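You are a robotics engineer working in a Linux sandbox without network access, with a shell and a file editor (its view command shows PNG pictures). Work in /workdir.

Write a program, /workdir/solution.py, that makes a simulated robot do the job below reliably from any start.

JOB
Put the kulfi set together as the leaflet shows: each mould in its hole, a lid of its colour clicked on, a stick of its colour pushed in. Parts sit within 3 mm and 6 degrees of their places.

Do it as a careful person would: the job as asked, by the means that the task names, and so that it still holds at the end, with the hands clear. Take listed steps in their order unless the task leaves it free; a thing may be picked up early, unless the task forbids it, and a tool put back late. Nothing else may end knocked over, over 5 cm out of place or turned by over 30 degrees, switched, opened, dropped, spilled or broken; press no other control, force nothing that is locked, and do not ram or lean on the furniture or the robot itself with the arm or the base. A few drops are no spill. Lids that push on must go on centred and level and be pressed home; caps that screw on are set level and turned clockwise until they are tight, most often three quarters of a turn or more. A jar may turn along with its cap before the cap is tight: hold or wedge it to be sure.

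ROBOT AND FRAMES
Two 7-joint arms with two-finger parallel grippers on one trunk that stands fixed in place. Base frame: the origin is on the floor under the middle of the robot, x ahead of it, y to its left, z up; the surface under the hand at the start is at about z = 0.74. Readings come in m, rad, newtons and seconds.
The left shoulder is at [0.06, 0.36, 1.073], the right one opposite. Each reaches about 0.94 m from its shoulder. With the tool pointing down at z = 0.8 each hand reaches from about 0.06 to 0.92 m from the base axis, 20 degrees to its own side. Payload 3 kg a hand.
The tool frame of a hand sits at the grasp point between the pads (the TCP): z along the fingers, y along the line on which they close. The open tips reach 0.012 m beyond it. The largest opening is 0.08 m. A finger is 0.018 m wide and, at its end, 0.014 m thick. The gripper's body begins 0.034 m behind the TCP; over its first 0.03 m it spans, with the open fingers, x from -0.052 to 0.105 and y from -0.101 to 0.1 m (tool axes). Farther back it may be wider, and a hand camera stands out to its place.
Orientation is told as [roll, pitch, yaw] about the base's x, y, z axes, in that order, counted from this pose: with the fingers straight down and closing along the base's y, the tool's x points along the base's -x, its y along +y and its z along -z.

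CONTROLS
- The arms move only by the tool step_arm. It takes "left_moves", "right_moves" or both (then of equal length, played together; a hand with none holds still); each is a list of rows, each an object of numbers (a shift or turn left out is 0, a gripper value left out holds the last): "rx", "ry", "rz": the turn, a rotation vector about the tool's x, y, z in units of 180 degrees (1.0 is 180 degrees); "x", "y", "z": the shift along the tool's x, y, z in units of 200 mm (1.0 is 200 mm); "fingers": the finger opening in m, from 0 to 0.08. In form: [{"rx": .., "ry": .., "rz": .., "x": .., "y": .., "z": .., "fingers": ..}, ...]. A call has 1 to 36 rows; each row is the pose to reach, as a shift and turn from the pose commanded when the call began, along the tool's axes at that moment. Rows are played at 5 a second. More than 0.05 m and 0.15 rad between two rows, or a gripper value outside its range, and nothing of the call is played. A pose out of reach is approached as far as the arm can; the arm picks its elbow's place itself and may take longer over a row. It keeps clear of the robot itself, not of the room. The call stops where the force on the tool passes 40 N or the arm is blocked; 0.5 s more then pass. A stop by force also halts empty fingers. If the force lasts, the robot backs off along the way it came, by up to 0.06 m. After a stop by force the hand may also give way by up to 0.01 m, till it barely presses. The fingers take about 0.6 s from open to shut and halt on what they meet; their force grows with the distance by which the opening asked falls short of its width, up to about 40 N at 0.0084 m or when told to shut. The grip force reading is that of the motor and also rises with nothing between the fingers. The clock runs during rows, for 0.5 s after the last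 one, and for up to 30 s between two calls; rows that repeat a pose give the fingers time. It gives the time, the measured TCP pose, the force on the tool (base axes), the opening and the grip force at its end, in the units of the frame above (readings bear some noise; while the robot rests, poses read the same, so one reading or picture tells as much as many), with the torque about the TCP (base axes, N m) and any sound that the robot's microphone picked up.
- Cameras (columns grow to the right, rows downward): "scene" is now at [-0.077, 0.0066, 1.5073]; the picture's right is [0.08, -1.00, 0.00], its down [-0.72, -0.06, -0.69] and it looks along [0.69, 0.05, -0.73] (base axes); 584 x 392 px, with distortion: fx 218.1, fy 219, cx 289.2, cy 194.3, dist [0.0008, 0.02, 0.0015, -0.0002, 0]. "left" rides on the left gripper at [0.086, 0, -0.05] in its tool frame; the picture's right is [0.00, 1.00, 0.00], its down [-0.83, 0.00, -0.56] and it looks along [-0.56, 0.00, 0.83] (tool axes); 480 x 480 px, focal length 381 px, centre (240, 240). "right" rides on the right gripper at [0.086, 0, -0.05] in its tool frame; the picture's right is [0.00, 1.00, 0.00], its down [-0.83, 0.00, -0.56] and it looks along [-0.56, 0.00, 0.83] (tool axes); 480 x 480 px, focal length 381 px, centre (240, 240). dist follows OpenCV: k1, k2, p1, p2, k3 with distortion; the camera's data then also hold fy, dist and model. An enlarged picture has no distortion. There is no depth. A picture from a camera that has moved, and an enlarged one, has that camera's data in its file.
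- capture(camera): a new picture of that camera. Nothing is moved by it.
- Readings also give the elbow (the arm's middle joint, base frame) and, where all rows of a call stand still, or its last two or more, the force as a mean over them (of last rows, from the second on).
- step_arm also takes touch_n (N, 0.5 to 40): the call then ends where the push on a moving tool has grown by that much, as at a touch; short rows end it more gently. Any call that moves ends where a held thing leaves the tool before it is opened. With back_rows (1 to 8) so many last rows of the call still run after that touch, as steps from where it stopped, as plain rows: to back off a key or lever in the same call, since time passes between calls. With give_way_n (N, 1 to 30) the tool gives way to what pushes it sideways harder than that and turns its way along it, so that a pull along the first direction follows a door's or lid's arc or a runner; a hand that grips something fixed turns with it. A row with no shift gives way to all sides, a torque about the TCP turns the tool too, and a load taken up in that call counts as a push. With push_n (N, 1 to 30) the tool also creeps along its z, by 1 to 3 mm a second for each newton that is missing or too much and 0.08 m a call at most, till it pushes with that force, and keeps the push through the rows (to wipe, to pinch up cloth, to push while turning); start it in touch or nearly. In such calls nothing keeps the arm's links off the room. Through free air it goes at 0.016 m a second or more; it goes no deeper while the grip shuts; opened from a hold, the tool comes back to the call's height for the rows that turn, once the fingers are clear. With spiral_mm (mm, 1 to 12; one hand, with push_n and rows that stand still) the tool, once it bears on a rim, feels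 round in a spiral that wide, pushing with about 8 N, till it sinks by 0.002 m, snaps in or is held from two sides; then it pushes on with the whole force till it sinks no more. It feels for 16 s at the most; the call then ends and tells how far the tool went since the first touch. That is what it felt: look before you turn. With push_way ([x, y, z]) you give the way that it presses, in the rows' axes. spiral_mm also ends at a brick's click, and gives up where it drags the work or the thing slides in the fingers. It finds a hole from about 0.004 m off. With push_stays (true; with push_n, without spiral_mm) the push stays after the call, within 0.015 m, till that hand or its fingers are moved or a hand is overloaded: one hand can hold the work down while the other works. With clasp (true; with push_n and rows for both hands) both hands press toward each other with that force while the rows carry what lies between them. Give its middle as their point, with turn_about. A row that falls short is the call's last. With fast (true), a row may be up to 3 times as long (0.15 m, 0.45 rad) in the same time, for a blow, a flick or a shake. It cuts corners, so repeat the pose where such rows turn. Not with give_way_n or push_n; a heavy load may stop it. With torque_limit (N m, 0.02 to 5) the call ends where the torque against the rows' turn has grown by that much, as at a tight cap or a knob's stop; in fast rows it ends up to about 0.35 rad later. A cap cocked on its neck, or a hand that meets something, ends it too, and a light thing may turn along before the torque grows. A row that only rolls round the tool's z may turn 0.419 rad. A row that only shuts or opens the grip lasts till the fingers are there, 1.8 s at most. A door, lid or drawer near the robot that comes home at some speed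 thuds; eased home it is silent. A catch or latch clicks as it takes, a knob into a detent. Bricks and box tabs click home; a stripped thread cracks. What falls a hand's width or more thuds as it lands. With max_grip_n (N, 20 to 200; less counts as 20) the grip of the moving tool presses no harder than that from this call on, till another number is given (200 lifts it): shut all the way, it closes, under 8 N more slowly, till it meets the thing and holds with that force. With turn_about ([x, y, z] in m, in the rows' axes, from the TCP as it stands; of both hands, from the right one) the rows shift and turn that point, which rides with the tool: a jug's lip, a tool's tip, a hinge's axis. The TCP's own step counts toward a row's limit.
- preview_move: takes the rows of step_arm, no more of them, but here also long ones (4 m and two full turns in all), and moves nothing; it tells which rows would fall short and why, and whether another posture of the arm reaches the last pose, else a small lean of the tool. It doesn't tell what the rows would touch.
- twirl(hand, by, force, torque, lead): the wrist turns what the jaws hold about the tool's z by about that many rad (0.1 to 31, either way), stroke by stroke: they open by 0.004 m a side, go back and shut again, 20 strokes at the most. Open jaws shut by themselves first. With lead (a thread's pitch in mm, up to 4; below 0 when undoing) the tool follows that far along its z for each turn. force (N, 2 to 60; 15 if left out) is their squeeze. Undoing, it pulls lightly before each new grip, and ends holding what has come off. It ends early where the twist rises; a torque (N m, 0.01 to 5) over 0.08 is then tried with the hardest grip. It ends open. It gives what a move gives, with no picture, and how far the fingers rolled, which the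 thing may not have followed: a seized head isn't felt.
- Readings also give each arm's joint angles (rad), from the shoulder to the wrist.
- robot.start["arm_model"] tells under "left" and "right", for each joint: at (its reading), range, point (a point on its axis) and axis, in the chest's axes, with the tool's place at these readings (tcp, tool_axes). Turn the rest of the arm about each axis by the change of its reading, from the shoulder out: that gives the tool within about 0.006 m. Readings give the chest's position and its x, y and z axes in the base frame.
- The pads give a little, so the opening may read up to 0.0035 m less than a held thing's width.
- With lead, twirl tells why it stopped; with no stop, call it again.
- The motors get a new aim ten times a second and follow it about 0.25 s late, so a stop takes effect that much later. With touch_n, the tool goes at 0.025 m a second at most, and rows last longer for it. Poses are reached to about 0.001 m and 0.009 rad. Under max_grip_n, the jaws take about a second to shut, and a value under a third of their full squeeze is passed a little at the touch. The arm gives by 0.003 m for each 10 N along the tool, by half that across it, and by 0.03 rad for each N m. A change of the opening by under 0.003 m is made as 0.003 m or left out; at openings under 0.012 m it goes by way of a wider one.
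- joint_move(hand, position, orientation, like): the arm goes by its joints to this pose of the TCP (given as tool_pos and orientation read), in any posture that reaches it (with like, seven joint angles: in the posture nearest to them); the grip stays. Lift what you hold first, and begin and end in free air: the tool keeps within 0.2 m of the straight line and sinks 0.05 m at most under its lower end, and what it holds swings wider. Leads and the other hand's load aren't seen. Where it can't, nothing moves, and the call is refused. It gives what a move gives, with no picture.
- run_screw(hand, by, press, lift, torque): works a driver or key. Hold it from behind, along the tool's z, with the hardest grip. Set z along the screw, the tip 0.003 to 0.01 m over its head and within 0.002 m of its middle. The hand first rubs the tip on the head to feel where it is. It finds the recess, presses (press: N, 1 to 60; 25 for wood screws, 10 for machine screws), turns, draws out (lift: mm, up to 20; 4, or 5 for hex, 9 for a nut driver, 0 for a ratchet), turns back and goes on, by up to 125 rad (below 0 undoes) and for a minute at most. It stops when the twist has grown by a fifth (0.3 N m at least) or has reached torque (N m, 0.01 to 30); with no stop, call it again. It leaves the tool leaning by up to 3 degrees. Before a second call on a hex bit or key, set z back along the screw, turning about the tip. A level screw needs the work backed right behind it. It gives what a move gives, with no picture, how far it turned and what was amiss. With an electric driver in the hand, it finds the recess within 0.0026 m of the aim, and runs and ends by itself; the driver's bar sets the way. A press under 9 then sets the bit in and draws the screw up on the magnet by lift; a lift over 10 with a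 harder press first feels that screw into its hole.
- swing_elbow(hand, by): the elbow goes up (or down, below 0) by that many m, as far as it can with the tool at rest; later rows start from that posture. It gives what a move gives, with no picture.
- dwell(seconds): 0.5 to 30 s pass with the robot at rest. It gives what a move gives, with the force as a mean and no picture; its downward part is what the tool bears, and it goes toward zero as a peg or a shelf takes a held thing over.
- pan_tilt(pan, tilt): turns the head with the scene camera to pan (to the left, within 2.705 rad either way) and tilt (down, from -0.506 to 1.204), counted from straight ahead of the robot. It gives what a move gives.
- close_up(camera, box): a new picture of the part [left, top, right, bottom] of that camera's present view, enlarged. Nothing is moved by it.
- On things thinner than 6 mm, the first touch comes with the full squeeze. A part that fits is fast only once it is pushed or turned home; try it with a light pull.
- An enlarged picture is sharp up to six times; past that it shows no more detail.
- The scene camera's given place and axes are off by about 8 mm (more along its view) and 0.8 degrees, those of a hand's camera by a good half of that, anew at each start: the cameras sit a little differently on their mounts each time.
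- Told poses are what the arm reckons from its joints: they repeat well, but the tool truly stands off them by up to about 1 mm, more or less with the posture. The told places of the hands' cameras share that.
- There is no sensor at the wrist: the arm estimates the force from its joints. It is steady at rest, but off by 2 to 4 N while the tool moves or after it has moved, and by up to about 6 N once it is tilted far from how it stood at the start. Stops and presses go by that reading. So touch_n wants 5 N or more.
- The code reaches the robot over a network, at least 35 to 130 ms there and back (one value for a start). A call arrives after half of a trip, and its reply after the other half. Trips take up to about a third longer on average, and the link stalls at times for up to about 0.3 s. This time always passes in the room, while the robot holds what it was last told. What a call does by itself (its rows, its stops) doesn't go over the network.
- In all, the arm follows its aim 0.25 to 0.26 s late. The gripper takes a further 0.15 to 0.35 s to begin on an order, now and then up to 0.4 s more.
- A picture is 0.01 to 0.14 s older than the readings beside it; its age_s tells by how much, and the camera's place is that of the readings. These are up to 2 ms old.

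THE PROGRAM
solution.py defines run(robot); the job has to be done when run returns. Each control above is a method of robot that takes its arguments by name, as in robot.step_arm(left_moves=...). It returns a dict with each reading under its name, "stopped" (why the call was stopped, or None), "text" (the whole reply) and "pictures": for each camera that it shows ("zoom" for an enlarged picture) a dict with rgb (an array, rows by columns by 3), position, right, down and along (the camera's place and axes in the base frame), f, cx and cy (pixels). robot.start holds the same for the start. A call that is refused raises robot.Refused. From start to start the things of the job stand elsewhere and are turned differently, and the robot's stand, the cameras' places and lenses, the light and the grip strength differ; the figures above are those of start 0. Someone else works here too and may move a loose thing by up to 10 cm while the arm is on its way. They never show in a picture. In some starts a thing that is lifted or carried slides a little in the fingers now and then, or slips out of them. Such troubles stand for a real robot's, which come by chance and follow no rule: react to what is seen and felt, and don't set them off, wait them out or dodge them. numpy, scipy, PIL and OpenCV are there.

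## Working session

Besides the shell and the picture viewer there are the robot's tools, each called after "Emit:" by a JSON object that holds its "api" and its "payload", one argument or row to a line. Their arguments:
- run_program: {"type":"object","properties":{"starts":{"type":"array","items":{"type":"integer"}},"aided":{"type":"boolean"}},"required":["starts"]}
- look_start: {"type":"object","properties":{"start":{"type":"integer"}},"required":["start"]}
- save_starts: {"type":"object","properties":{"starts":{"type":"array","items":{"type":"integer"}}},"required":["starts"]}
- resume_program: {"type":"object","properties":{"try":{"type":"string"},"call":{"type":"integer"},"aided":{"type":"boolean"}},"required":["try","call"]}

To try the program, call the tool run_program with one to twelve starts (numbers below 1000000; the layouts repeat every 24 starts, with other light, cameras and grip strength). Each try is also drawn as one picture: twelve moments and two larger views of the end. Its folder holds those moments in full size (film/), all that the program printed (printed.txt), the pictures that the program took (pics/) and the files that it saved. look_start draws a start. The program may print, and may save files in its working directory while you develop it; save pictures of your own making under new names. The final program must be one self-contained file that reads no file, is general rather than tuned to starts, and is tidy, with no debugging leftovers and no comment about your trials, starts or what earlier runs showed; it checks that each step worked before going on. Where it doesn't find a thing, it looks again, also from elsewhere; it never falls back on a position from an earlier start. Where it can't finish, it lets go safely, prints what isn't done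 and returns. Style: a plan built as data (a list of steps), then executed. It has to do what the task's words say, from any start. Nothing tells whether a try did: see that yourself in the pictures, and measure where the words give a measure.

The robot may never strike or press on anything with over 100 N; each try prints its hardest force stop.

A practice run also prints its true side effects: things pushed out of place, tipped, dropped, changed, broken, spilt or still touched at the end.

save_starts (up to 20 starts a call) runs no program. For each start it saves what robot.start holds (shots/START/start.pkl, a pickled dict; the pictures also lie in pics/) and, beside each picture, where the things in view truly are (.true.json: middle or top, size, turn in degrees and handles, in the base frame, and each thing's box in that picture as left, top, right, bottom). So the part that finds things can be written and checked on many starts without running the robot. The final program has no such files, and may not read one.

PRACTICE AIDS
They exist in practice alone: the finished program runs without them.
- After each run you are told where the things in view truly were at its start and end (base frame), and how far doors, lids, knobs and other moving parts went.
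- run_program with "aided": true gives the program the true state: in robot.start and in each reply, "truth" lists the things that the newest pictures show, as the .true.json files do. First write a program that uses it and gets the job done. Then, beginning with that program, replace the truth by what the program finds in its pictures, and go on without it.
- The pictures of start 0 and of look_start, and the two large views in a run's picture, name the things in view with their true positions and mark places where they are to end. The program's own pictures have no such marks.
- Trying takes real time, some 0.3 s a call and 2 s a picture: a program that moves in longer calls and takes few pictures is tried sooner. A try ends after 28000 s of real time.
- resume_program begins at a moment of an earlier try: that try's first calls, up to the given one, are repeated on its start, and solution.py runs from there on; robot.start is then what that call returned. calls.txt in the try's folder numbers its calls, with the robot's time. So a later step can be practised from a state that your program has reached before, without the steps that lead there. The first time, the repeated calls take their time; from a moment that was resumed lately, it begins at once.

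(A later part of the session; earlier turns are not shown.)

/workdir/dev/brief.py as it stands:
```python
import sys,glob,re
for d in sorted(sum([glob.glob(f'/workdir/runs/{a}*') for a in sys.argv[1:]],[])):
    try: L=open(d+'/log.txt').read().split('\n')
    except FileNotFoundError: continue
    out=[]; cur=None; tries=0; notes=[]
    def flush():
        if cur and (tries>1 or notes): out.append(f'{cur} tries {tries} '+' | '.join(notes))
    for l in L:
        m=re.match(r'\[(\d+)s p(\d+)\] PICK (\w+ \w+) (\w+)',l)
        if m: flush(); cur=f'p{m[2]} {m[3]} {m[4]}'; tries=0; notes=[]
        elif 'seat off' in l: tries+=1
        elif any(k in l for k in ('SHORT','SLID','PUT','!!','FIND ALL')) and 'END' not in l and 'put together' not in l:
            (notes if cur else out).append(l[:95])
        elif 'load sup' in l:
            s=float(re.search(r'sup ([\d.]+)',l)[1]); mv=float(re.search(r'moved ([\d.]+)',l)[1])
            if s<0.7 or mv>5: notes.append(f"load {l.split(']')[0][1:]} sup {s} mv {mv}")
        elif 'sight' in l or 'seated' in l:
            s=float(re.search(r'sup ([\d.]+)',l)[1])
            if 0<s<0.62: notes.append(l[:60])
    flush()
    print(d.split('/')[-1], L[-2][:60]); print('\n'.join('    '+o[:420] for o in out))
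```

```bash
cd /workdir; python dev/brief.py 029 | cut -c1-260; cat dev/t28.py; grep -n "PICK green lid" -A16 runs/029_start59/log.txt | head -24 | cut -c1-200
```

```text
029_start30 [812s p167] !! END cpu 111 home 18
    [89s p24] FIND ALL
    p24 blue lid right tries 0 [132s p28]  PUT cost 1.00 [ 528. -500.  740.] lean 0 yaw 30 tilt 0
    p110 blue lid right tries 2 
029_start34 [793s p167] !! END cpu 108 home 18
    [92s p24] FIND ALL
    p24 blue lid right tries 0 [129s p28]  PUT cost 1.25 [ 553. -220.  740.] lean 0 yaw 60 tilt 20
    p82 yellow lid right tries 2 
029_start37 [863s p178] !! END cpu 114 home 18
    [88s p24] FIND ALL
    p24 red mould right tries 0 [119s p28]  PUT cost 1.00 [ 604.2 -300.   740. ] lean 0 yaw 50 tilt -0
    p82 yellow lid right tries 2 
    p91 red lid right tries 4 
    p111 pink lid right tries 2 
    p120 blue lid right tries 3 
029_start41 [912s p179] !! END cpu 115 home 18
    [86s p24] FIND ALL
    p27 green lid left tries 0 [156s p31]  PUT cost 1.02 [523.6 460.  740. ] lean 0 yaw -30 tilt -5
    p33 green mould right tries 1 [201s p38] !! fit the green mould: the white stand is not where it was | [241s p50] FIND ALL
029_start42 [736s p159] !! END cpu 99 home 18
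    [85s p24] FIND ALL
029_start59 [803s p167] !! END cpu 104 home 18
    [82s p24] FIND ALL
    p27 green lid left tries 0 [147s p31]  PUT cost 2.17 [582.4 520.  740. ] lean 0 yaw -30 tilt 35
    p96 purple lid right tries 2 
029_start60 [981s p198] !! END cpu 136 home 18
    [87s p24] FIND ALL
    p24 purple lid left tries 0 [122s p28]  PUT cost 1.07 [573.2 620.  740. ] lean 0 yaw -20 tilt -11
    p33 blue lid right tries 0 [195s p37]  PUT cost 1.73 [ 713.2 -300.   740. ] lean 0 yaw 50 tilt -35
    p39 pink lid right tries 0 [241s p43]  PUT cost 1.02 [ 613.2 -420.   740. ] lean 0 yaw 40 tilt -5
    p45 green mould left tries 0 [275s p47] !! fit the green mould: the green mould is not where it was | [314s p59] FIND ALL
    p108 yellow lid right tries 2 
    p124 purple lid left tries 2 
    p133 pink lid right tries 3 
029_start64 [931s p205] !! END cpu 126 home 18
    [84s p24] FIND ALL
    p24 green lid right tries 0 [116s p28]  PUT cost 1.00 [ 576.7 -300.   740. ] lean 0 yaw 50 tilt -0
    p30 blue lid right tries 0 [155s p34]  PUT cost 1.62 [ 676.7 -400.   740. ] lean 0 yaw 40 tilt -32 | [163s p34] !! draw the stand into reach: the blue lid slipped out of the fingers | [200s p46] FIND ALL
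    p77 pink mould left tries 5 
    p99 green lid right tries 0 [484s p101] !! fit the green lid: the green lid is not where it was | [521s p113] FIND ALL
    p113 green lid right tries 2 
# replay of the lid line-up (pick picture, look picture) against the truth
exec(open('/workdir/dev/lib.py').read())
np.set_printoptions(precision=1)
class FH: held=Hand.held
def cases(prefixes):
    for d in sorted(sum([glob.glob(f'/workdir/runs/{p}*') for p in prefixes],[])):
        name=os.path.basename(d); r=Run(name); done=set()
        for n in range(3,len(r.V)-1):
            L=r.load(n)
            if not L or L.kind!='lid' or r.load(n-1) or not r.load(n+1): continue
            T=r.things(n+1); m=T.get(L.colour+' mould')
            v=r.view(n+1)
            if m is None or m.foot[2]<0.745 or length((m.foot-v.held.foot)[:2])>0.08: continue
            yield name,n,r,L,m,r.view(n),v
def evaluate(case):
    name,n,r,L,m,u,v=case
    h=FH(); h.load=L; loads=[]
    for w in (u,v):
        h.pose=w.tool; w.held=h.held
        try: Hand.measure_load(h,w)
        except Trouble: return None
        loads.append(h.load)
    seen=SEAT(m,v)
    tr=r.truth(n+1); a=tr.get(L.name); b=tr.get(m.name)
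    hd=unit(-v.tool.axes[:,0]*[1,1,0]); F=np.array([hd,np.cross(UP,hd),UP])
    nan=np.full(3,np.nan)
    ea=F@(h.held.middle-a['centre'])*1e3 if a else nan
    tb=np.array(b['centre'])+[0,0,0.04] if b else None
    eb=F@(seen.at(0.08)-tb)*1e3 if b else nan
    return dict(name=f'{name}:{n+1}',col=L.colour,sup=(h.load.support,seen.support),lid=ea,seat=eb,rel=ea-eb,jump=length(loads[1].foot-loads[0].foot)*1e3,lean=np.degrees(h.held.lean),dz=(seen.foot-m.foot)[2]*1e3,yaw=np.degrees(bearing(hd)))
SEAT=lambda m,v: fit([m],[v],close_by)[0]
def report(R,verbose=True):
    R=[e for e in R if e]
    for e in R:
        if verbose and (min(e['sup'])<0.75 or np.nanmax(np.r_[np.abs(e['rel'][:2]),0])>1.0 or e['jump']>1.0 or abs(e['dz'])>2.2):
            print(e['name'],e['col'],'sup %.2f %.2f'%e['sup'],'lid',e['lid'],'seat',e['seat'],'rel',e['rel'],'jump %.1f lean %.1f dz %.1f yaw %.0f'%(e['jump'],e['lean'],e['dz'],e['yaw']))
    np.set_printoptions(precision=2)
    for k in('lid','seat','rel'): X=np.array([e[k] for e in R]); print(k,np.sum(np.isfinite(X[:,0])),np.nanmean(X,0),np.nanstd(X,0))
    print('n',len(R),'jump rms %.2f'%np.sqrt(np.mean([e['jump']**2 for e in R])),'lean rms %.2f'%np.sqrt(np.mean([e['lean']**2 for e in R])))
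    np.set_printoptions(precision=1)
if __name__=='__main__':
    C=list(cases(sys.argv[1:]))
    print('WITH'); report([evaluate(c) for c in C])
    sys.exit()
    def inner_outline(lid,view): return np.zeros((0,3)),np.zeros((0,2))
    print('WITHOUT'); report([evaluate(c) for c in C])
11:[124s p27] PICK green lid left cost 4.99 w 16 at [900.6 101.8 740. ] lean 0 yaw -30 tilt 35
12-[136s p28]    sight green lid sup 0.88 shift [-0.8  1.4 -0.7] err[ 0.7  0.2 -0.7]
13-[142s p29]    sight green lid sup 0.95 shift [-0.6  0.3  0.1] err[ 0.1  0.5 -0.6]
14-[144s p30]    sight green lid sup 0.93 shift [ 0.5 -0.4 -0.2] err[ 0.6  0.1 -0.8]
15-[147s p31]    load sup 0.93 moved 0.7 foot [15.7  0.4 22. ] axis [-33.2  -0.7] err[ 0.5  0.1 -0.8]
16-[147s p31]  PUT cost 2.17 [582.4 520.  740. ] lean 0 yaw -30 tilt 35
17-[154s p32]    load sup 0.90 moved 0.1 foot [15.7  0.4 22. ] axis [-33.2  -0.6] err[ 0.4 -0.5 -0.4]
18-[164s p32]    stop touch 7.0 heard None z 0.7667 F [1.7, -1.6, 1.5] gap 0.014
19-[167s p33]    sight green lid sup 0.91 shift [ 0.2  0.  -0.3] err[-0.4  0.  -0.3]
20-[167s p33] PICK green mould left cost 0.62 w 42 at [914.1 352.4 740. ] lean 0 yaw 0 tilt 25
21-[173s p34]    sight green mould sup 0.96 shift [-1.   1.7 -0.5] err[ 1.  -0.9 -0.5]
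22-[177s p35]    sight green mould sup 0.97 shift [-0.4 -0.1  0.3] err[ 0.7 -1.  -0.2]
23-[179s p36]    sight green mould sup 0.94 shift [-0.8  0.2 -0.2] err[-0.1 -0.8 -0.4]
24-[183s p37]    load sup 0.92 moved 0.9 foot [31.3 -0.5 66.3] axis [-23.9   0.5] err[-0.3 -0.5 -0.3]
25-[183s p37]  INSERT cost 0.38 [768.4 -88.5 748. ] yaw -50 tilt 25
26-[188s p38]    load sup 0.92 moved 0.2 foot [31.2 -0.5 66.4] axis [-23.8   0.5] err[ 0.8  0.6 -0.1]
27-[188s p38]    seat off [-0.   0.   0.3] 
--
92:[355s p75] PICK green lid left cost 0.24 w 50 at [582.6 520.  739.7] lean 0 yaw -30 tilt 20
93-[360s p76]    sight green lid sup 0.94 shift [ 0.7 -0.4 -0.3] err[ 0.3 -0.4 -0.5]
94-[366s p77]    sight green lid sup 0.92 shift [-0.3  0.4 -0.1] err[-0.  -0.  -0.6]
95-[368s p78]    sight green lid sup 0.95 shift [-0.2 -0.3  0.2] err[-0.2 -0.3 -0.4]
96-[372s p79]    load sup 0.94 moved 0.2 foot [ 5.2  0.3 15.9] axis [-19.6  -0.6] err[ 0.3  0.1 -0.9]
97-[372s p79]  INSERT cost 0.28 [767.3 -88.6 820. ] yaw -40 tilt 20
```

```bash
cd /workdir; cat src/b_vision.py | head -420
```

```text
# ---------------------------------------------------------------- pictures

CAMERA_AT = np.array([0.0865, 0.0, -0.05])   # in the tool's axes
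CAMERA_AXES = np.array([[0, -0.8269, -0.5623], [1, 0, 0], [0, -0.5623, 0.8269]])
GRID = 0.002
SURE = 0.5   # the support that shows a thing to be there


class View:
    """A hand camera's picture; `mount` is that camera's error (shift, turn) in its own axes.

    `scene` lists the things that may hide one another; `load` is what the hand holds.
    """

    def __init__(self, picture, mount, gap, scene=(), load=None):
        self.mount, self.scene = mount, scene
        self.f = picture["f"]
        self.centre = np.array([picture["cx"], picture["cy"]]) - 0.5
        self.told_at = np.array(picture["position"], float)
        told = np.array([picture[k] for k in ("right", "down", "along")], float).T
        self.told_axes = Rotation.from_matrix(told).as_matrix()
        tool = Rotation.from_matrix(told @ CAMERA_AXES.T).as_matrix()
        self.tool = Pose(self.told_at - tool @ CAMERA_AT, tool)
        self.gap, self.held = gap, load and self.tool.to_base(load)
        self.rgb = self._balanced(picture["rgb"])
        self.labels, self.tints = self._labelled(1.0), self._labelled(0.55)
        self._blind = None, None

    @property
    def at(self):
        return self.told_at + self.told_axes @ self.mount[:3]

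    @property
    def axes(self):
        return self.told_axes @ turn(self.mount[3:])

    @property
    def blind(self):
        """Mask of what the fingers hide."""
        mount, mask = self._blind
        if mask is None or np.abs(mount - self.mount).max() > 0.0005:
            self._blind = mount, mask = self.mount.copy(), self._fingers()
        return mask

    @property
    def masked(self):
        """Mask of what the fingers and their load hide."""
        return self.blind | self.covered(*pieces(self.held)) if self.held else self.blind

    def holds(self, key):
        return bool(self.held) and self.held.key == key

    def local(self, points):
        return (points - self.at) @ self.axes

    def project(self, points):
        local = self.local(points)
        return self.centre + self.f * local[..., :2] / np.maximum(local[..., 2:], 1e-3)

    def on_plane(self, pixels, z):
        rays = np.c_[(np.atleast_2d(pixels) - self.centre) / self.f, np.ones(np.size(pixels) // 2)]
        rays = rays @ self.axes.T
        return self.at + rays * (z - self.at[2]) / rays[:, 2:]

    def from_above(self, image, z, fill):
        """The image laid onto the level plane at z, over the work area (rows x, columns y)."""
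        corner = np.array([WORK_AREA[0], WORK_AREA[2], z]) - self.at
        lens = np.array([[self.f, 0, self.centre[0]], [0, self.f, self.centre[1]], [0, 0, 1]])
        warp = lens @ self.axes.T @ np.array([[0, GRID, 0], [GRID, 0, 0], corner]).T
        size = (round((WORK_AREA[3] - WORK_AREA[2]) / GRID), round((WORK_AREA[1] - WORK_AREA[0]) / GRID))
        flat = cv2.warpPerspective(image, warp, size, borderValue=fill,
                                   flags=cv2.INTER_NEAREST | cv2.WARP_INVERSE_MAP)
        depth = warp[2, 0] * np.arange(size[0]) + warp[2, 1] * np.arange(size[1])[:, None] + warp[2, 2]
        flat[depth < 0.02] = fill
        return flat

    def covered(self, *clouds):
        """Mask of the convex hulls of some clouds of points, as far as they are before the camera."""
        mask = np.zeros(self.labels.shape, np.uint8)
        for cloud in clouds:
            cloud = cloud[self.local(cloud)[:, 2] > 0.01]
            if len(cloud):
                cv2.fillConvexPoly(mask, cv2.convexHull(np.int32(np.round(self.project(cloud)))), 1)
        return mask > 0

    def shows(self, points, key):
        """Which of the points of a thing are in the picture, neither hidden nor in front of their own colour."""
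        others = [thing for thing in self.scene if thing.key != key]
        blind = self.blind if self.holds(key) else self.masked
        blind = blind | self.covered(*[piece for thing in others if thing.colour == key[1] for piece in pieces(thing)])
        clear = sample(np.uint8(blind), self.project(points)[:, None], 1)[:, 0] == 0
        clear &= self.local(points)[:, 2] > 0.03
        if clear.any() and others:
            rays = self.at - points[clear]
            steps = np.arange(0.003, 0.2, 0.006)[:, None, None]
            along = points[clear] + unit(rays) * np.minimum(steps, length(rays)[:, None])
            clear[clear] = clearance(along, others, 1e-4).min(0) > 0
        return clear

    @staticmethod
    def _balanced(rgb):
        rgb = rgb.astype(np.float32)
        some = rgb[::4, ::4].reshape(-1, 3) + 1
        some = some[some.min(1) > 35]
        grey = np.ones(3, np.float32) * 100
        for limit in (0.33, 0.12):
            scaled = some / grey
            dull = 1 - scaled.min(1) / scaled.max(1) < limit
            if dull.sum() > 100:
                level = some[dull].mean(1, keepdims=True)
                grey = np.median(some[dull] / level, axis=0) * np.median(level)
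        return (rgb / grey).astype(np.float32)

    def _labelled(self, strictness):
        hue, saturation, value = cv2.split(cv2.cvtColor(cv2.GaussianBlur(self.rgb, (0, 0), 0.7),
                                                        cv2.COLOR_RGB2HSV))
        hues, least = np.array(list(PAINTS.values()), np.float32).T
        off = np.abs((hue[..., None] - hues + 180) % 360 - 180)
        nearest = off.argmin(-1)
        painted = (off.min(-1) < 21) & (saturation > strictness * least[nearest]) & (saturation * value > 0.07 * strictness)
        return np.where(painted, nearest + 1, GREY).astype(np.uint8)

    def _fingers(self):
        clouds = []
        for side in (1, -1):
            for ends in (((0.012, 0.0, 0.015), (-0.007, 0.0, 0.015)),
                         ((-0.007, 0.008, 0.015), (-0.034, 0.016, 0.027))):
                cloud = [[x, side * (self.gap / 2 + y), z] for z, inner, outer in ends
                         for y in (inner, outer) for x in (-0.010, 0.010)]
                clouds.append(self.tool.at + np.array(cloud) @ self.tool.axes.T)
        calibrated = np.any(self.mount)
        margin = 9 if calibrated else 61
        return cv2.dilate(self.covered(*clouds).astype(np.uint8), np.ones((margin, margin))) > 0


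def sample(image, pixels, fill=0, smooth=False):
    pixels = np.clip(pixels, -9, 9999).astype(np.float32)
    return cv2.remap(image, pixels[..., 0], pixels[..., 1],
                     cv2.INTER_LINEAR if smooth else cv2.INTER_NEAREST, borderValue=fill)


# ---------------------------------------------------------------- fitting outlines

def silhouette(cloud, view):
    """Points round a convex piece, its outward normals there in the picture, and a test of how far out pixels lie."""
    flat = view.project(cloud)
    start = cv2.convexHull(np.float32(flat), returnPoints=False)[:, 0]
    end = np.roll(start, -1)
    sides = flat[end] - flat[start]
    lengths = length(sides) + 1e-9
    outward = np.c_[sides[:, 1], -sides[:, 0]] / lengths[:, None]
    ends = np.cumsum(lengths)
    marks = np.arange(0.5, ends[-1], max(2.5, ends[-1] / 160))
    side = np.searchsorted(ends, marks)
    rest = ((ends[side] - marks) / lengths[side])[:, None]
    points = cloud[start[side]] * rest + cloud[end[side]] * (1 - rest)
    return points, outward[side], lambda pixels: (pixels @ outward.T - np.sum(outward * flat[start], 1)).max(1)


def part_outline(part, view):
    """Points on the part's silhouette, and its outward normals there in the picture."""
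    points, normals, tests = zip(*[silhouette(cloud, view) for cloud in pieces(part)])
    owners = np.repeat(range(len(points)), list(map(len, points)))
    points, normals = np.vstack(points), np.vstack(normals)
    keep = (points - part.foot) @ part.axis > part.sunk - 1e-6
    for k, outside in enumerate(tests):
        keep &= (owners == k) | (outside(view.project(points)) > 2)
    return points[keep], normals[keep]


def inner_outline(lid, view):
    """The edges inside a lid's silhouette: those of its boss or, seen from below, of its hollow."""
    plate, inner = pieces(lid)
    if (view.at - lid.foot) @ lid.axis < 0:
        inner = lid.to_base(circle(HOLLOW_RADIUS, 0.0))
    points, normals, _ = silhouette(inner, view)
    inside = silhouette(plate, view)[2](view.project(points)) < -4
    return points[inside], normals[inside]


def mouth_outline(mould, view):
    return silhouette(mould.to_base(circle(MOUTH_RADIUS, HEIGHT["mould"])), view)[:2]


def stand_outline(stand, view):
    """Points on those edges of the stand's top whose walls face away from the camera, with normals."""
    top = HEIGHT["stand"]
    ring = circle(1.0, 0.0, 36)
    points = [np.r_[hole, top] + ring * HOLE_RADIUS for hole in HOLES]
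    walls = [-ring] * len(HOLES)
    for k, sign in itertools.product((0, 1), (1, -1)):
        edge = np.full((30, 3), top)
        edge[:, k] = sign * STAND_HALF[k]
        edge[:, 1 - k] = np.linspace(-0.95, 0.95, 30) * STAND_HALF[1 - k]
        points.append(edge)
        walls.append(np.tile(np.eye(3)[k] * sign, (30, 1)))
    points, walls = stand.to_base(np.vstack(points)), np.vstack(walls) @ stand.axes.T
    away = np.sum(walls * unit(points - view.at), axis=1) > -0.03
    points, walls = points[away], walls[away]
    flat = view.project(points)
    along = view.project(points + np.cross(stand.axis, walls) * 1e-3) - flat
    normals = unit(np.c_[along[:, 1], -along[:, 0]] + 1e-12)
    sides = np.sum(normals * (view.project(points + walls * 1e-3) - flat), axis=1)
    return points, normals * np.where(sides < 0, -1, 1)[:, None]


def find_edges(thing, view, reach):
    """Looks across the thing's outline, up to `reach` (m) to each side, for its true edge.

    Gives the outline's points that show, their normals, how far out (px) the edge lies,
    and whether one was found.
    """
    found = [(np.zeros((0, 3)), np.zeros((0, 2)), np.zeros(0), np.zeros(0, bool))]
    middle = thing.middle
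    depth = view.local(middle)[2]
    size = (0.14 if thing.kind == "stand" else 0.05) * view.f / max(depth, 1e-3)
    if depth > 0.055 and np.abs(view.project(middle) - view.centre).max() < view.centre.max() + size:
        outlines = [stand_outline if thing.kind == "stand" else part_outline]
        if thing.kind == "mould" and depth < 0.25 and thing.axis @ unit(view.at - thing.at(0.08)) > 0.2:
            outlines.append(mouth_outline)
        if thing.kind == "lid" and depth < 0.3:
            outlines.append(inner_outline)
        found += [edges_along(outline, thing, view, reach, view.f / depth) for outline in outlines]
    return [np.concatenate(column) for column in zip(*filter(None, found))]


def edges_along(outline, thing, view, reach, scale):
    points, normals = outline(thing, view)
    if len(points) < 6:
        return None
    paint = LABEL.get(thing.colour, GREY)
    blind = view.blind.astype(np.uint8)
    flat = view.project(points)
    tests = flat[:, None] + normals[:, None] * np.array([-4, 0, 4])[:, None]
    shows = ~sample(blind, tests, 1).any(1) & view.shows(points, thing.key)
    if not view.holds(thing.key):   # another colour may be a part in front of it
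        shows &= np.isin(sample(view.labels, tests)[:, 0], (GREY, paint, LABEL["wood"] if paint else GREY))
    if shows.sum() < 6:
        return None
    points, normals, flat = points[shows], normals[shows], flat[shows]

    span = max(3.0, reach * scale)
    pad = max(8, round(0.008 * scale))   # this and the shifts below count half pixels
    steps = np.arange(-2 * np.ceil(span) - pad, 2 * np.ceil(span) + pad + 1) / 2
    line = flat[:, None] + normals[:, None] * steps[:, None]
    aside = normals[:, None, ::-1] * [1, -1]
    colour = sum(sample(view.rgb, line + aside * k, smooth=True) for k in (-1, 0, 1)) / 3
    own = sample(view.labels, line, UNSEEN) == paint
    tinted = sample(view.tints, line, UNSEEN) == paint
    hidden = sample(blind, line, 1) > 0

    def shifted(values, by):
        return values[:, pad + by:len(steps) - pad + by]

    fall = shifted(colour, -2) - shifted(colour, 2)
    if outline is stand_outline:
        strength = fall.mean(-1)
        right = shifted(own, -6) & (shifted(colour, -6).min(-1) > 0.75)
    elif outline is mouth_outline:
        brightness = cv2.blur(colour.mean(-1), (1, 3))
        inner, outer = shifted(brightness, -2), shifted(brightness, 2)
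        strength = (outer - inner) / (inner + outer + 0.3)
        right = shifted(tinted, 2) | shifted(tinted, -3)
    elif outline is inner_outline:
        brightness = cv2.blur(colour.mean(-1), (1, 3))
        inner, outer = shifted(brightness, -3), shifted(brightness, 3)
        strength = np.abs(outer - inner) / (inner + outer + 0.05)
        right = shifted(tinted, -5) | (tinted.mean() > 0.3)
    else:
        chroma = fall - fall.mean(-1, keepdims=True)
        strength = np.linalg.norm(chroma, axis=-1) + 0.5 * np.abs(fall.mean(-1))
        # A mould's glossy wall turns grey toward its outline, so its colour may lie farther in.
        depths = (3, 6, pad // 2, pad) if thing.kind == "mould" else (3, 6)
        right = np.any([shifted(tinted, -by) for by in depths], axis=0)
        # From close by, a lid's top and the end of a mould may mirror the room altogether.
        if thing.kind != "stick" and scale > 2000 and right.any(1).mean() > 0.3:
            level = (points - thing.foot) @ thing.axis
            right[level > 0.0095 if thing.kind == "lid" else level < 0.02] = True
        right &= ~shifted(own, 4) & ~shifted(own, 7)
    right &= ~shifted(hidden, -4) & ~shifted(hidden, 4) & (strength > 0.035)
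    right[:, 1:-1] &= (strength[:, 1:-1] >= strength[:, :-2]) & (strength[:, 1:-1] >= strength[:, 2:])
    right[:, [0, -1]] = False
    steps = steps[pad:-pad]
    score = right * np.sqrt(np.abs(strength)) * np.exp(-0.7 * (steps / span) ** 2)
    rows, best = np.arange(len(points)), np.clip(score.argmax(1), 1, len(steps) - 2)
    before, peak, after = (strength[rows, best + k] for k in (-1, 0, 1))
    between = np.clip(0.25 * (after - before) / np.maximum(2 * peak - before - after, 1e-6), -0.5, 0.5)
    return points, normals, steps[best] + between, score.max(1) > 0


def fit(things, views, slack, reaches=(0.006, 0.003, 0.0015, 0.001), frame=np.eye(3), pivot=None, mounts=False):
    """Moves copies of the things so that their outlines match the pictures.

    `slack` is how far each may be off: three shifts and three turns along `frame`, or a
    function of the thing that gives these.  They turn about their middles, or about the
    point at the height `pivot` of their axes.  With `mounts`, the cameras' mounts are fitted too.
    """
    things = [replace(thing) for thing in things]
    pivots = [HEIGHT[thing.kind] / 2 if pivot is None else pivot for thing in things]
    cameras = list({id(view.mount): view.mount for view in views}.values()) if mounts else []
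    slacks = [slack(thing) if callable(slack) else slack for thing in things]
    slacks += [[0.006] * 3 + [0.012] * 3] * len(cameras)
    stiffness = 1 / np.maximum(np.ravel(slacks), 1e-7) ** 2
    moved = np.r_[np.zeros(6 * len(things)), np.ravel(cameras)]
    for reach in reaches:
        blocks = []
        for (k, thing), view in itertools.product(enumerate(things), views):
            points, normals, offsets, found = find_edges(thing, view, reach)
            if found.sum() < 6:
                continue
            points, normals, local = points[found], normals[found], view.local(points[found])
            slope = np.c_[normals, -np.sum(normals * local[:, :2], axis=1) / local[:, 2]]
            slope *= view.f / local[:, 2:]
            in_base = slope @ view.axes.T
            arms = points - thing.at(pivots[k])
            rows = np.c_[in_base @ frame, np.cross(arms, in_base) @ frame]
            columns = np.arange(6) + 6 * k
            for c, camera in enumerate(cameras):
                if camera is view.mount:
                    rows = np.c_[rows, -slope, -np.cross(local, slope)]
                    columns = np.r_[columns, np.arange(6) + 6 * (len(things) + c)]
            spread = max(0.6, 0.35 * reach * view.f / local[:, 2].mean())
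            blocks.append((rows, columns, offsets[found], spread))
        step = np.zeros(len(moved))
        for softness in (3, 1.5, 1, 1):
            matrix, pull = np.diag(stiffness), -stiffness * moved
            for rows, columns, offsets, spread in blocks:
                misses = (offsets - rows @ step[columns]) / (spread * softness)
                weights = min(1, 40 / len(rows)) / spread ** 2 / (1 + misses ** 2) ** 2
                matrix[np.ix_(columns, columns)] += rows.T @ (rows * weights[:, None])
                pull[columns] += rows.T @ (offsets * weights)
            step = np.linalg.solve(matrix, pull)
        moved += step
        for thing, height, change in zip(things, pivots, step.reshape(-1, 6)):
            centre = thing.at(height) + frame @ change[:3]
            thing.axes = turn(frame @ change[3:]) @ thing.axes
            thing.foot = centre - thing.axis * height
        for camera, change in zip(cameras, step.reshape(-1, 6)[len(things):]):
            camera += change
    for thing in things:
        thing.support = support(thing, views)
    return things


def support(thing, views, within=0.0012):
    """The share of the thing's outline that lies on edges of its colour."""
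    hits, shown = 0, 0
    for view in views:
        points, _, offsets, found = find_edges(thing, view, within)
        if len(points):
            limit = np.maximum(2.4, within * view.f / view.local(points)[:, 2])
            hits += np.sum(found & (np.abs(offsets) < limit))
            shown += len(points)
    return hits / (shown + 10)


def snugness(thing, views):
    """Like the support, but an edge counts the more, the closer it lies and the more it crosses the axis."""
    hits, shown = 0, 0
    for view in views:
        _, normals, offsets, found = find_edges(thing, view, 0.001)
        weights = 1 + 5 * (normals @ unit(view.project(thing.middle) - view.project(thing.foot) + 1e-9)) ** 2
        hits += np.sum(weights * found / (1 + offsets ** 2))
        shown += weights.sum()
    return hits / (shown + 20)


def fit_either_way_up(thing, view):
    """The thing in a close picture.  From afar, a lid on the table looks much the same on its boss."""
    if thing.kind != "lid" or not thing.level or heights(thing)[0] > TABLE + 0.012:
        return fit([thing], [view], close_by)[0]
    flipped = set_on_table(thing.posed(thing.middle, -np.sign(thing.axis[2]) * UP))
    return max(fit([thing, flipped], [view], close_by),
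               key=lambda lid: snugness(lid, [view]) - 50 * abs(heights(lid)[0] - TABLE))


def resting(thing):
    """The slack of a thing at rest: standing on the table or in the rack, or else fallen."""
    if thing.kind == "stand":
        return [0.02, 0.02, 0, 0, 0, 0.2]
    if not thing.level:
        return [0.02, 0.02, 0.0005, 0.02, 0.02, 0.3]
    return [0.02, 0.02, 0, 0.03, 0.03, 0] if thing.kind == "stick" else [0.02, 0.02, 0, 0, 0, 0]


def close_by(thing):
    """The same in a close picture, where its size tells how far off it is better than the arm does."""
    return np.maximum(resting(thing), [0, 0, 0.002, 0, 0, 0])


# ---------------------------------------------------------------- finding things

# Discs (radius, height) well inside each part.
CORES = {"mould": [(0.012, 0.030), (0.015, 0.055), (0.018, 0.078)],
         "lid": [(0.021, 0.002), (0.022, 0.010)],
         "stick": [(0.004, 0.063), (0.004, 0.075), (0.004, 0.087)]}


def grid_point(row, column, z):
    return np.array([WORK_AREA[0] + row * GRID, WORK_AREA[2] + column * GRID, z])


def disc(radius):
    reach = round(radius / GRID)
    kernel = np.hypot(*np.mgrid[-reach:reach + 1, -reach:reach + 1]) <= reach + 0.3
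    return np.float32(kernel / kernel.sum())


def peaks(score, count, least):
    score = score.copy()
    for _ in range(count):
        row, column = np.unravel_index(score.argmax(), score.shape)
        if score[row, column] < least:
            return
        yield row, column
        cv2.circle(score, (int(column), int(row)), round(0.03 / GRID), 0, -1)


def best_places(views, images, z, masks, step):
    """Where a flat pattern at height z lies: (score, yaw, place), best first.
```

```bash
cd /workdir; grep -n "PICK blue lid" -A12 runs/029_start64/log.txt | head -14 | cut -c1-200;  grep -n "PICK pink mould" -A34 runs/029_start64/log.txt | cut -c1-200; grep -n "PICK red lid" -A24 runs/029_start37/log.txt | cut -c1-200; python dev/t28.py 029 026 | tail -40
```

```text
17:[134s p30] PICK blue lid right cost 1.07 w 50 at [866.3 -73.2 740. ] lean 0 yaw -160 tilt -30
18-[144s p31]    sight blue lid sup 0.94 shift [-0.2  0.7  1. ] err[-0.8  1.5  1. ]
19-[150s p32]    sight blue lid sup 0.90 shift [ 0.7 -0.4 -0.1] err[-0.1  1.1  0.8]
20-[152s p33]    sight blue lid sup 0.90 shift [-0.2 -0.2 -0.3] err[-0.3  0.9  0.6]
21-[155s p34]    load sup 0.91 moved 0.4 foot [-8.8 -0.2 14.4] axis [30.2  0.5] err[-1.   0.4  0.1]
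22-[155s p34]  PUT cost 1.62 [ 676.7 -400.   740. ] lean 0 yaw 40 tilt -32
23-[163s p34]    stop stopped in row 22 (right hand): the held thing left the tool; the commanded pose is now the measured one None heard thud z 0.8746 F [-0.1, 4.4, 1.8] gap 0.0
24-[163s p34] !! draw the stand into reach: the blue lid slipped out of the fingers
25-[200s p46] FIND ALL
26-[200s p46]    found; weak [] missing [] home 0
27-[200s p46] STAND [804.6 171.4 740. ] -14 shift [ -75. -165.    0.] twist -70 []
28-[211s p47]    sight white stand sup 0.93 shift [-0.6  0.8  1. ] err[-1.   1.3  1. ]
29-[214s p48]    sight white stand sup 0.86 shift [ 0.   0.3 -0.1] err[-0.9  1.6  0.9]
--
80:[354s p77] PICK pink mould left cost 1.93 w 42 at [939.3 469.4 740. ] lean 0 yaw -170 tilt -35
81-[361s p78]    sight pink mould sup 0.96 shift [-1.1  0.5 -0.4] err[ 0.2  0.9 -0.4]
82-[365s p79]    sight pink mould sup 0.92 shift [-0.4 -0.4  0.4] err[-0.2  0.5  0.1]
83-[367s p80]    sight pink mould sup 0.89 shift [0.2 0.3 0.1] err[0.  0.8 0.1]
84-[371s p81]    load sup 0.91 moved 2.0 foot [-41.7   0.   60.9] axis [32.5 -0. ] err[ 0.1  0.5 -1.9]
85-[371s p81]  INSERT cost 0.86 [695.1   3.3 748. ] yaw 140 tilt -35
86-[376s p82]    load sup 0.88 moved 3.0 foot [-42.8  -0.3  63.6] axis [32.1  0.3] err[-1.   1.4 -4.2]
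87-[376s p82]    seat off [-0.  -0.   1.2] 
88-[386s p83]    servo hover [-0.2 -0.  -0.1] end [0.5 0.2]
89-[388s p84]    load sup 0.87 moved 0.1 foot [-42.8  -0.4  63.6] axis [32.1  0.3] err[-0.7  0.5 -4.1]
90-[388s p84]    seat off [-0.  -0.   1.3] 
91-[397s p85]    servo hover [-0.1  0.1 -0. ] end [ 0.3 -0.9]
92-[399s p86]    load sup 0.88 moved 0.0 foot [-42.8  -0.3  63.6] axis [32.1  0.3] err[-1.   1.1 -4.5]
93-[399s p86]    seat off [-0.  -0.   1.3] 
94-[409s p87]    servo hover [ 0.4 -0.6 -0.7] end [-0.1 -0. ]
95-[411s p88]    load sup 0.89 moved 0.0 foot [-42.8  -0.3  63.6] axis [32.1  0.3] err[-0.7  0.6 -4.8]
96-[411s p88]    seat off [-0.  -0.   1.3] 
97-[420s p89]    servo hover [0.7 0.7 0.7] end [-0.3  0. ]
98-[423s p90]    load sup 0.88 moved 0.1 foot [-42.8  -0.4  63.6] axis [32.1  0.3] err[-0.2  1.1 -4.5]
99-[423s p90]    seat off [-0.  -0.   1.4] 
100-[432s p91]    stop touch 7.0 heard None z 0.8209 F [-1.3, 0.9, 1.1] gap 0.0389
101-[432s p91]    servo hover [-0.4  0.  -0.2] end [ 1.  -0.1]
102-[434s p91]    stop touch 10 heard None z 0.8209 F [-0.9, 0.4, 1.7] gap 0.0386
103-[436s p92]    seated sup 0.94 [ 0.1 -0.3 -1.3] lean 0.4
104-[436s p92] PICK blue mould left cost 0.00 w 42 at [622.5 410.3 740. ] lean 0 yaw -40 tilt -0
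105-[444s p93]    sight blue mould sup 0.96 shift [ 0.3  0.2 -0.5] err[-0.2  0.5 -0.5]
106-[447s p94]    sight blue mould sup 0.97 shift [0.1 0.1 1.1] err[-0.2  0.6  0.7]
107-[449s p95]    sight blue mould sup 0.95 shift [-0.7  0.3  0.3] err[-0.8  0.9  1. ]
108-[453s p96]    load sup 0.93 moved 0.8 foot [ 0.3  0.3 72. ] axis [ 0.1 -0.2] err[-0.4  1.2  0.8]
109-[453s p96]  INSERT cost 0.01 [687.5  72.3 748. ] yaw -50 tilt -0
110-[458s p97]    load sup 0.93 moved 0.2 foot [ 0.4  0.2 72.1] axis [-0.  -0.2] err[-1.3  1.4 -0.2]
111-[458s p97]    seat off [0.  0.  0.7] 
112-[467s p98]    stop touch 7.0 heard None z 0.8207 F [-1.7, -0.3, 1.7] gap 0.0396
113-[467s p98]    servo hover [ 0.1 -0.6  0.7] end [-0.1 -0.2]
114-[468s p98]    stop touch 10 heard None z 0.8206 F [-1.6, -0.1, 1.7] gap 0.0396
121:[452s p91] PICK red lid right cost 0.06 w 50 at [ 678.7 -387.4  740. ] lean 0 yaw 40 tilt 10
122-[457s p92]    sight red lid sup 0.91 shift [-0.1 -0.7 -0.4] err[ 1.5 -1.  -0.4]
123-[463s p93]    sight red lid sup 0.85 shift [-0.5 -0.2  0.4] err[ 1.  -1.2  0. ]
124-[465s p94]    sight red lid sup 0.96 shift [-0.   0.3 -0. ] err[ 1.  -0.9 -0. ]
125-[469s p95]    load sup 0.95 moved 0.3 foot [ 2.9  0.1 14.5] axis [-10.5  -0.1] err[ 1.4 -0.9 -0.1]
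126-[469s p95]  INSERT cost 0.07 [690.9 134.8 820. ] yaw 50 tilt 11
127-[475s p96]    load sup 0.94 moved 0.1 foot [ 2.9  0.2 14.5] axis [-10.5  -0.3] err[ 1.5 -1.3 -0.4]
128-[475s p96]    seat off [ 2.8  0.8 -0.8] 
129-[483s p97]    stop touch 7.0 heard None z 0.8410 F [-0.4, -0.5, 0.0] gap 0.0479
130-[483s p97]    servo hover [-0.3  0.6 -1.8] end [0.3 0. ]
131-[485s p98]    load sup 0.94 moved 0.0 foot [ 2.9  0.2 14.5] axis [-10.5  -0.3] err[ 1.3 -1.4  0.2]
132-[485s p98]    seat off [ 3.1  0.8 -0.7] 
133-[493s p99]    stop touch 7.0 heard None z 0.8405 F [-0.5, -0.8, -0.8] gap 0.0479
134-[493s p99]    servo hover [-0.8  0.2 -1.1] end [-0.  -0.7]
135-[494s p100]    load sup 0.94 moved 0.0 foot [ 2.9  0.2 14.5] axis [-10.6  -0.3] err[ 0.7 -1.4 -0.1]
136-[494s p100]    seat off [ 2.8  0.8 -0.6] 
137-[502s p101]    stop touch 7.0 heard None z 0.8420 F [-1.6, 0.2, -0.1] gap 0.0479
138-[502s p101]    servo hover [0.5 0.4 0. ] end [0.4 0.5]
139-[504s p102]    load sup 0.94 moved 0.1 foot [ 2.9  0.2 14.5] axis [-10.7  -0.3] err[ 0.9 -0.8 -0.2]
140-[504s p102]    seat off [ 3.   0.8 -0.5] 
141-[512s p103]    stop touch 7.0 heard None z 0.8353 F [-0.8, -0.4, 0.9] gap 0.0479
142-[512s p103]    servo hover [-0.1  0.1 -1.3] end [-0.2  0.6]
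143-[516s p103]    stop touch 26 heard snap z 0.8338 F [-0.5, -0.6, 1.7] gap 0.0479
144-[518s p104]    seated sup 0.79 [ 0.2 -1.5  0.1] lean 0.1
145-[518s p104] PICK purple lid right cost 0.00 w 50 at [ 639.9 -180.8  740. ] lean 0 yaw 40 tilt -0
WITH
026_start35:88 green sup 0.90 0.96 lid [-1.7 -0.5  1.2] seat [-0.6 -1.3 -0.9] rel [-1.1  0.8  2.1] jump 0.3 lean 0.4 dz -0.9 yaw 140
026_start40:168 green sup 0.94 0.94 lid [-1.6 -0.3  0. ] seat [-0.8 -0.3 -0.9] rel [-0.8  0.   1. ] jump 1.8 lean 5.8 dz -0.9 yaw 40
026_start45:106 red sup 0.91 0.95 lid [-1.2  1.2  0. ] seat [-1.   0.1  0.1] rel [-0.2  1.1 -0.1] jump 0.1 lean 0.3 dz 0.1 yaw 30
029_start37:87 yellow sup 0.92 0.96 lid [-2.6 -0.2  0.6] seat [-1.4 -0.7 -2.2] rel [-1.2  0.5  2.8] jump 0.1 lean 1.0 dz -2.2 yaw 130
029_start41:94 green sup 0.90 0.96 lid [-1.1 -0.  -0.6] seat [ 0.2  0.2 -1.7] rel [-1.2 -0.2  1.1] jump 0.2 lean 1.1 dz -1.7 yaw 141
lid 49 [-0.11 -0.13  0.12] [1.23 0.97 0.44]
seat 95 [ 0.2  -0.3  -0.13] [1.08 0.94 0.56]
rel 49 [-0.22  0.06  0.25] [0.48 0.42 0.71]
n 95 jump rms 0.33 lean rms 0.73
```

```bash
cd /workdir; grep -h "left the tool" -B2 runs/*/log.txt | cut -c1-170 | head -60; grep -l "slipped" runs/*/log.txt runs/*/printed.txt | xargs grep -o "the [a-z]* [a-z]* slipped" | sort | uniq; grep -H "load sup" runs/02[369]*/log.txt | awk '{for(i=1;i<=NF;i++) if($i=="moved" && $(i+1)>3.5) print}' | cut -c1-170
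```

```text
[679s p176]    found; weak [('pink stick', 0.66)] missing [] home 12
[679s p176] !! fit the green stick: found no way to bring the green stick to its seat
[692s p179]    stop stopped in row 10 (left hand): the held thing left the tool; the commanded pose is now the measured one None heard thud, thud z 1.1318 F [0.0, -1.1, -
--
[465s p109]    load sup 0.92 moved 0.9 foot [-0.6 -0.1 13.5] axis [ 0.  -0.2] 
[465s p109]  INSERT cost 0.39 [682.9  80.8 820. ] yaw 110 tilt -0
[467s p109]    stop stopped in row 7 (right hand): the held thing left the tool; the commanded pose is now the measured one None heard thud z 0.8873 F [0.1, 1.2, -1.4] ga
--
[876s p192]  INSERT cost 0.00 [718.  -75.2 780. ] yaw 70 tilt 2
[882s p192]    unwind left [-1.086, -0.712, 0.433, 2.532, 0.283, 1.29, -0.824]
[886s p192]    stop stopped in row 6 (right hand): the held thing left the tool; the commanded pose is now the measured one None heard thud z 1.0007 F [-0.1, -2.6, -0.8] 
--
[188s p40]  PUT cost 1.24 [ 660. -320.  740.] lean 0 yaw 50 tilt -20
[193s p41]    load sup 0.91 moved 0.1 foot [-5.7  0.3 14. ] axis [19.2 -0. ] 
[196s p41]    stop stopped in row 2 (right hand): the held thing left the tool; the commanded pose is now the measured one 7.0 heard None z 0.8237 F [0.7, -1.0, 0.1] gap 
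--
[571s p128]    load sup 0.92 moved 0.5 foot [ 0.3  0.3 13.1] axis [-0.9  0. ] 
[571s p128]  INSERT cost 0.04 [638.7  78.7 820. ] yaw 60 tilt 1
[574s p128]    stop stopped in row 9 (right hand): the held thing left the tool; the commanded pose is now the measured one None heard thud z 0.8916 F [-1.6, 0.4, 1.5] ga
--
[128s p29]    load sup 0.94 moved 0.5 foot [ 0.5  0.2 12.3] axis [ 0.1 -0.1] err[1.2 0.7 1.5]
[128s p29]  PUT cost 1.00 [ 681.5 -420.   740. ] lean 0 yaw 40 tilt -0
[133s p29]    stop stopped in row 10 (right hand): the held thing left the tool; the commanded pose is now the measured one None heard thud z 0.8687 F [0.4, -0.1, 1.0] ga
--
[114s p28]  PUT cost 1.00 [ 576.9 -300.   740. ] lean 0 yaw 50 tilt 0
[121s p29]    load sup 0.95 moved 0.1 foot [ 0.   0.  14.6] axis [-0.4  0. ] err[ 0.  -1.5  0.1]
[124s p29]    stop stopped in row 1 (right hand): the held thing left the tool; the commanded pose is now the measured one 7.0 heard thud z 0.8492 F [0.0, 0.2, 0.9] gap 0
--
[155s p34]    load sup 0.91 moved 0.4 foot [-8.8 -0.2 14.4] axis [30.2  0.5] err[-1.   0.4  0.1]
[155s p34]  PUT cost 1.62 [ 676.7 -400.   740. ] lean 0 yaw 40 tilt -32
[163s p34]    stop stopped in row 22 (right hand): the held thing left the tool; the commanded pose is now the measured one None heard thud z 0.8746 F [-0.1, 4.4, 1.8] ga
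runs/011_start0/log.txt:the green stick slipped
runs/011_start0/printed.txt:the green stick slipped
runs/011_start1/log.txt:the blue lid slipped
runs/011_start1/printed.txt:the blue lid slipped
runs/016_start2/log.txt:the green stick slipped
runs/016_start2/printed.txt:the green stick slipped
runs/019_start10/log.txt:the blue lid slipped
runs/019_start10/printed.txt:the blue lid slipped
runs/022_start20/log.txt:the blue lid slipped
runs/022_start20/printed.txt:the blue lid slipped
runs/023_start21/log.txt:the red lid slipped
runs/023_start21/printed.txt:the red lid slipped
runs/026_start40/log.txt:the green lid slipped
runs/026_start40/printed.txt:the green lid slipped
runs/029_start64/log.txt:the blue lid slipped
runs/029_start64/printed.txt:the blue lid slipped
runs/023_start21/log.txt:[502s p107]    load sup 0.92 moved 6.0 foot [25.8  0.1 69.4] axis [-20.1  -0.3] err[-0.1 -1.  -1.9]
runs/023_start21/log.txt:[507s p108]    load sup 0.73 moved 10.7 foot [34.4 -1.  75.8] axis [-24.2  -0.5] err[-2.7  1.8  0.3]
runs/023_start21/log.txt:[553s p121]    load sup 0.93 moved 4.0 foot [31.4 -0.3 78.2] axis [-24.5  -0.1] err[ 0.7 -1.5 -1.2]
runs/023_start21/log.txt:[593s p128]    load sup 0.72 moved 3.9 foot [21.2 -0.5 70.7] axis [-16.6  -0.6] err[-0.2 -1.6 -1.4]
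runs/023_start21/log.txt:[954s p205]    load sup 0.92 moved 3.9 foot [ 3.9 -0.  74.1] axis [-2.6  0.3] err[ 0.7 -1.2  1.9]
runs/029_start60/log.txt:[872s p175]    load sup 0.92 moved 3.6 foot [ 2.4  0.6 76. ] axis [-1.9 -0.5] err[ 0.5 -1.4  0.8]
runs/029_start64/log.txt:[834s p182]    load sup 0.88 moved 3.7 foot [-0.3  0.6 77.8] axis [ 0.6 -0.4] err[ 0.4  0.6 -2.4]
```

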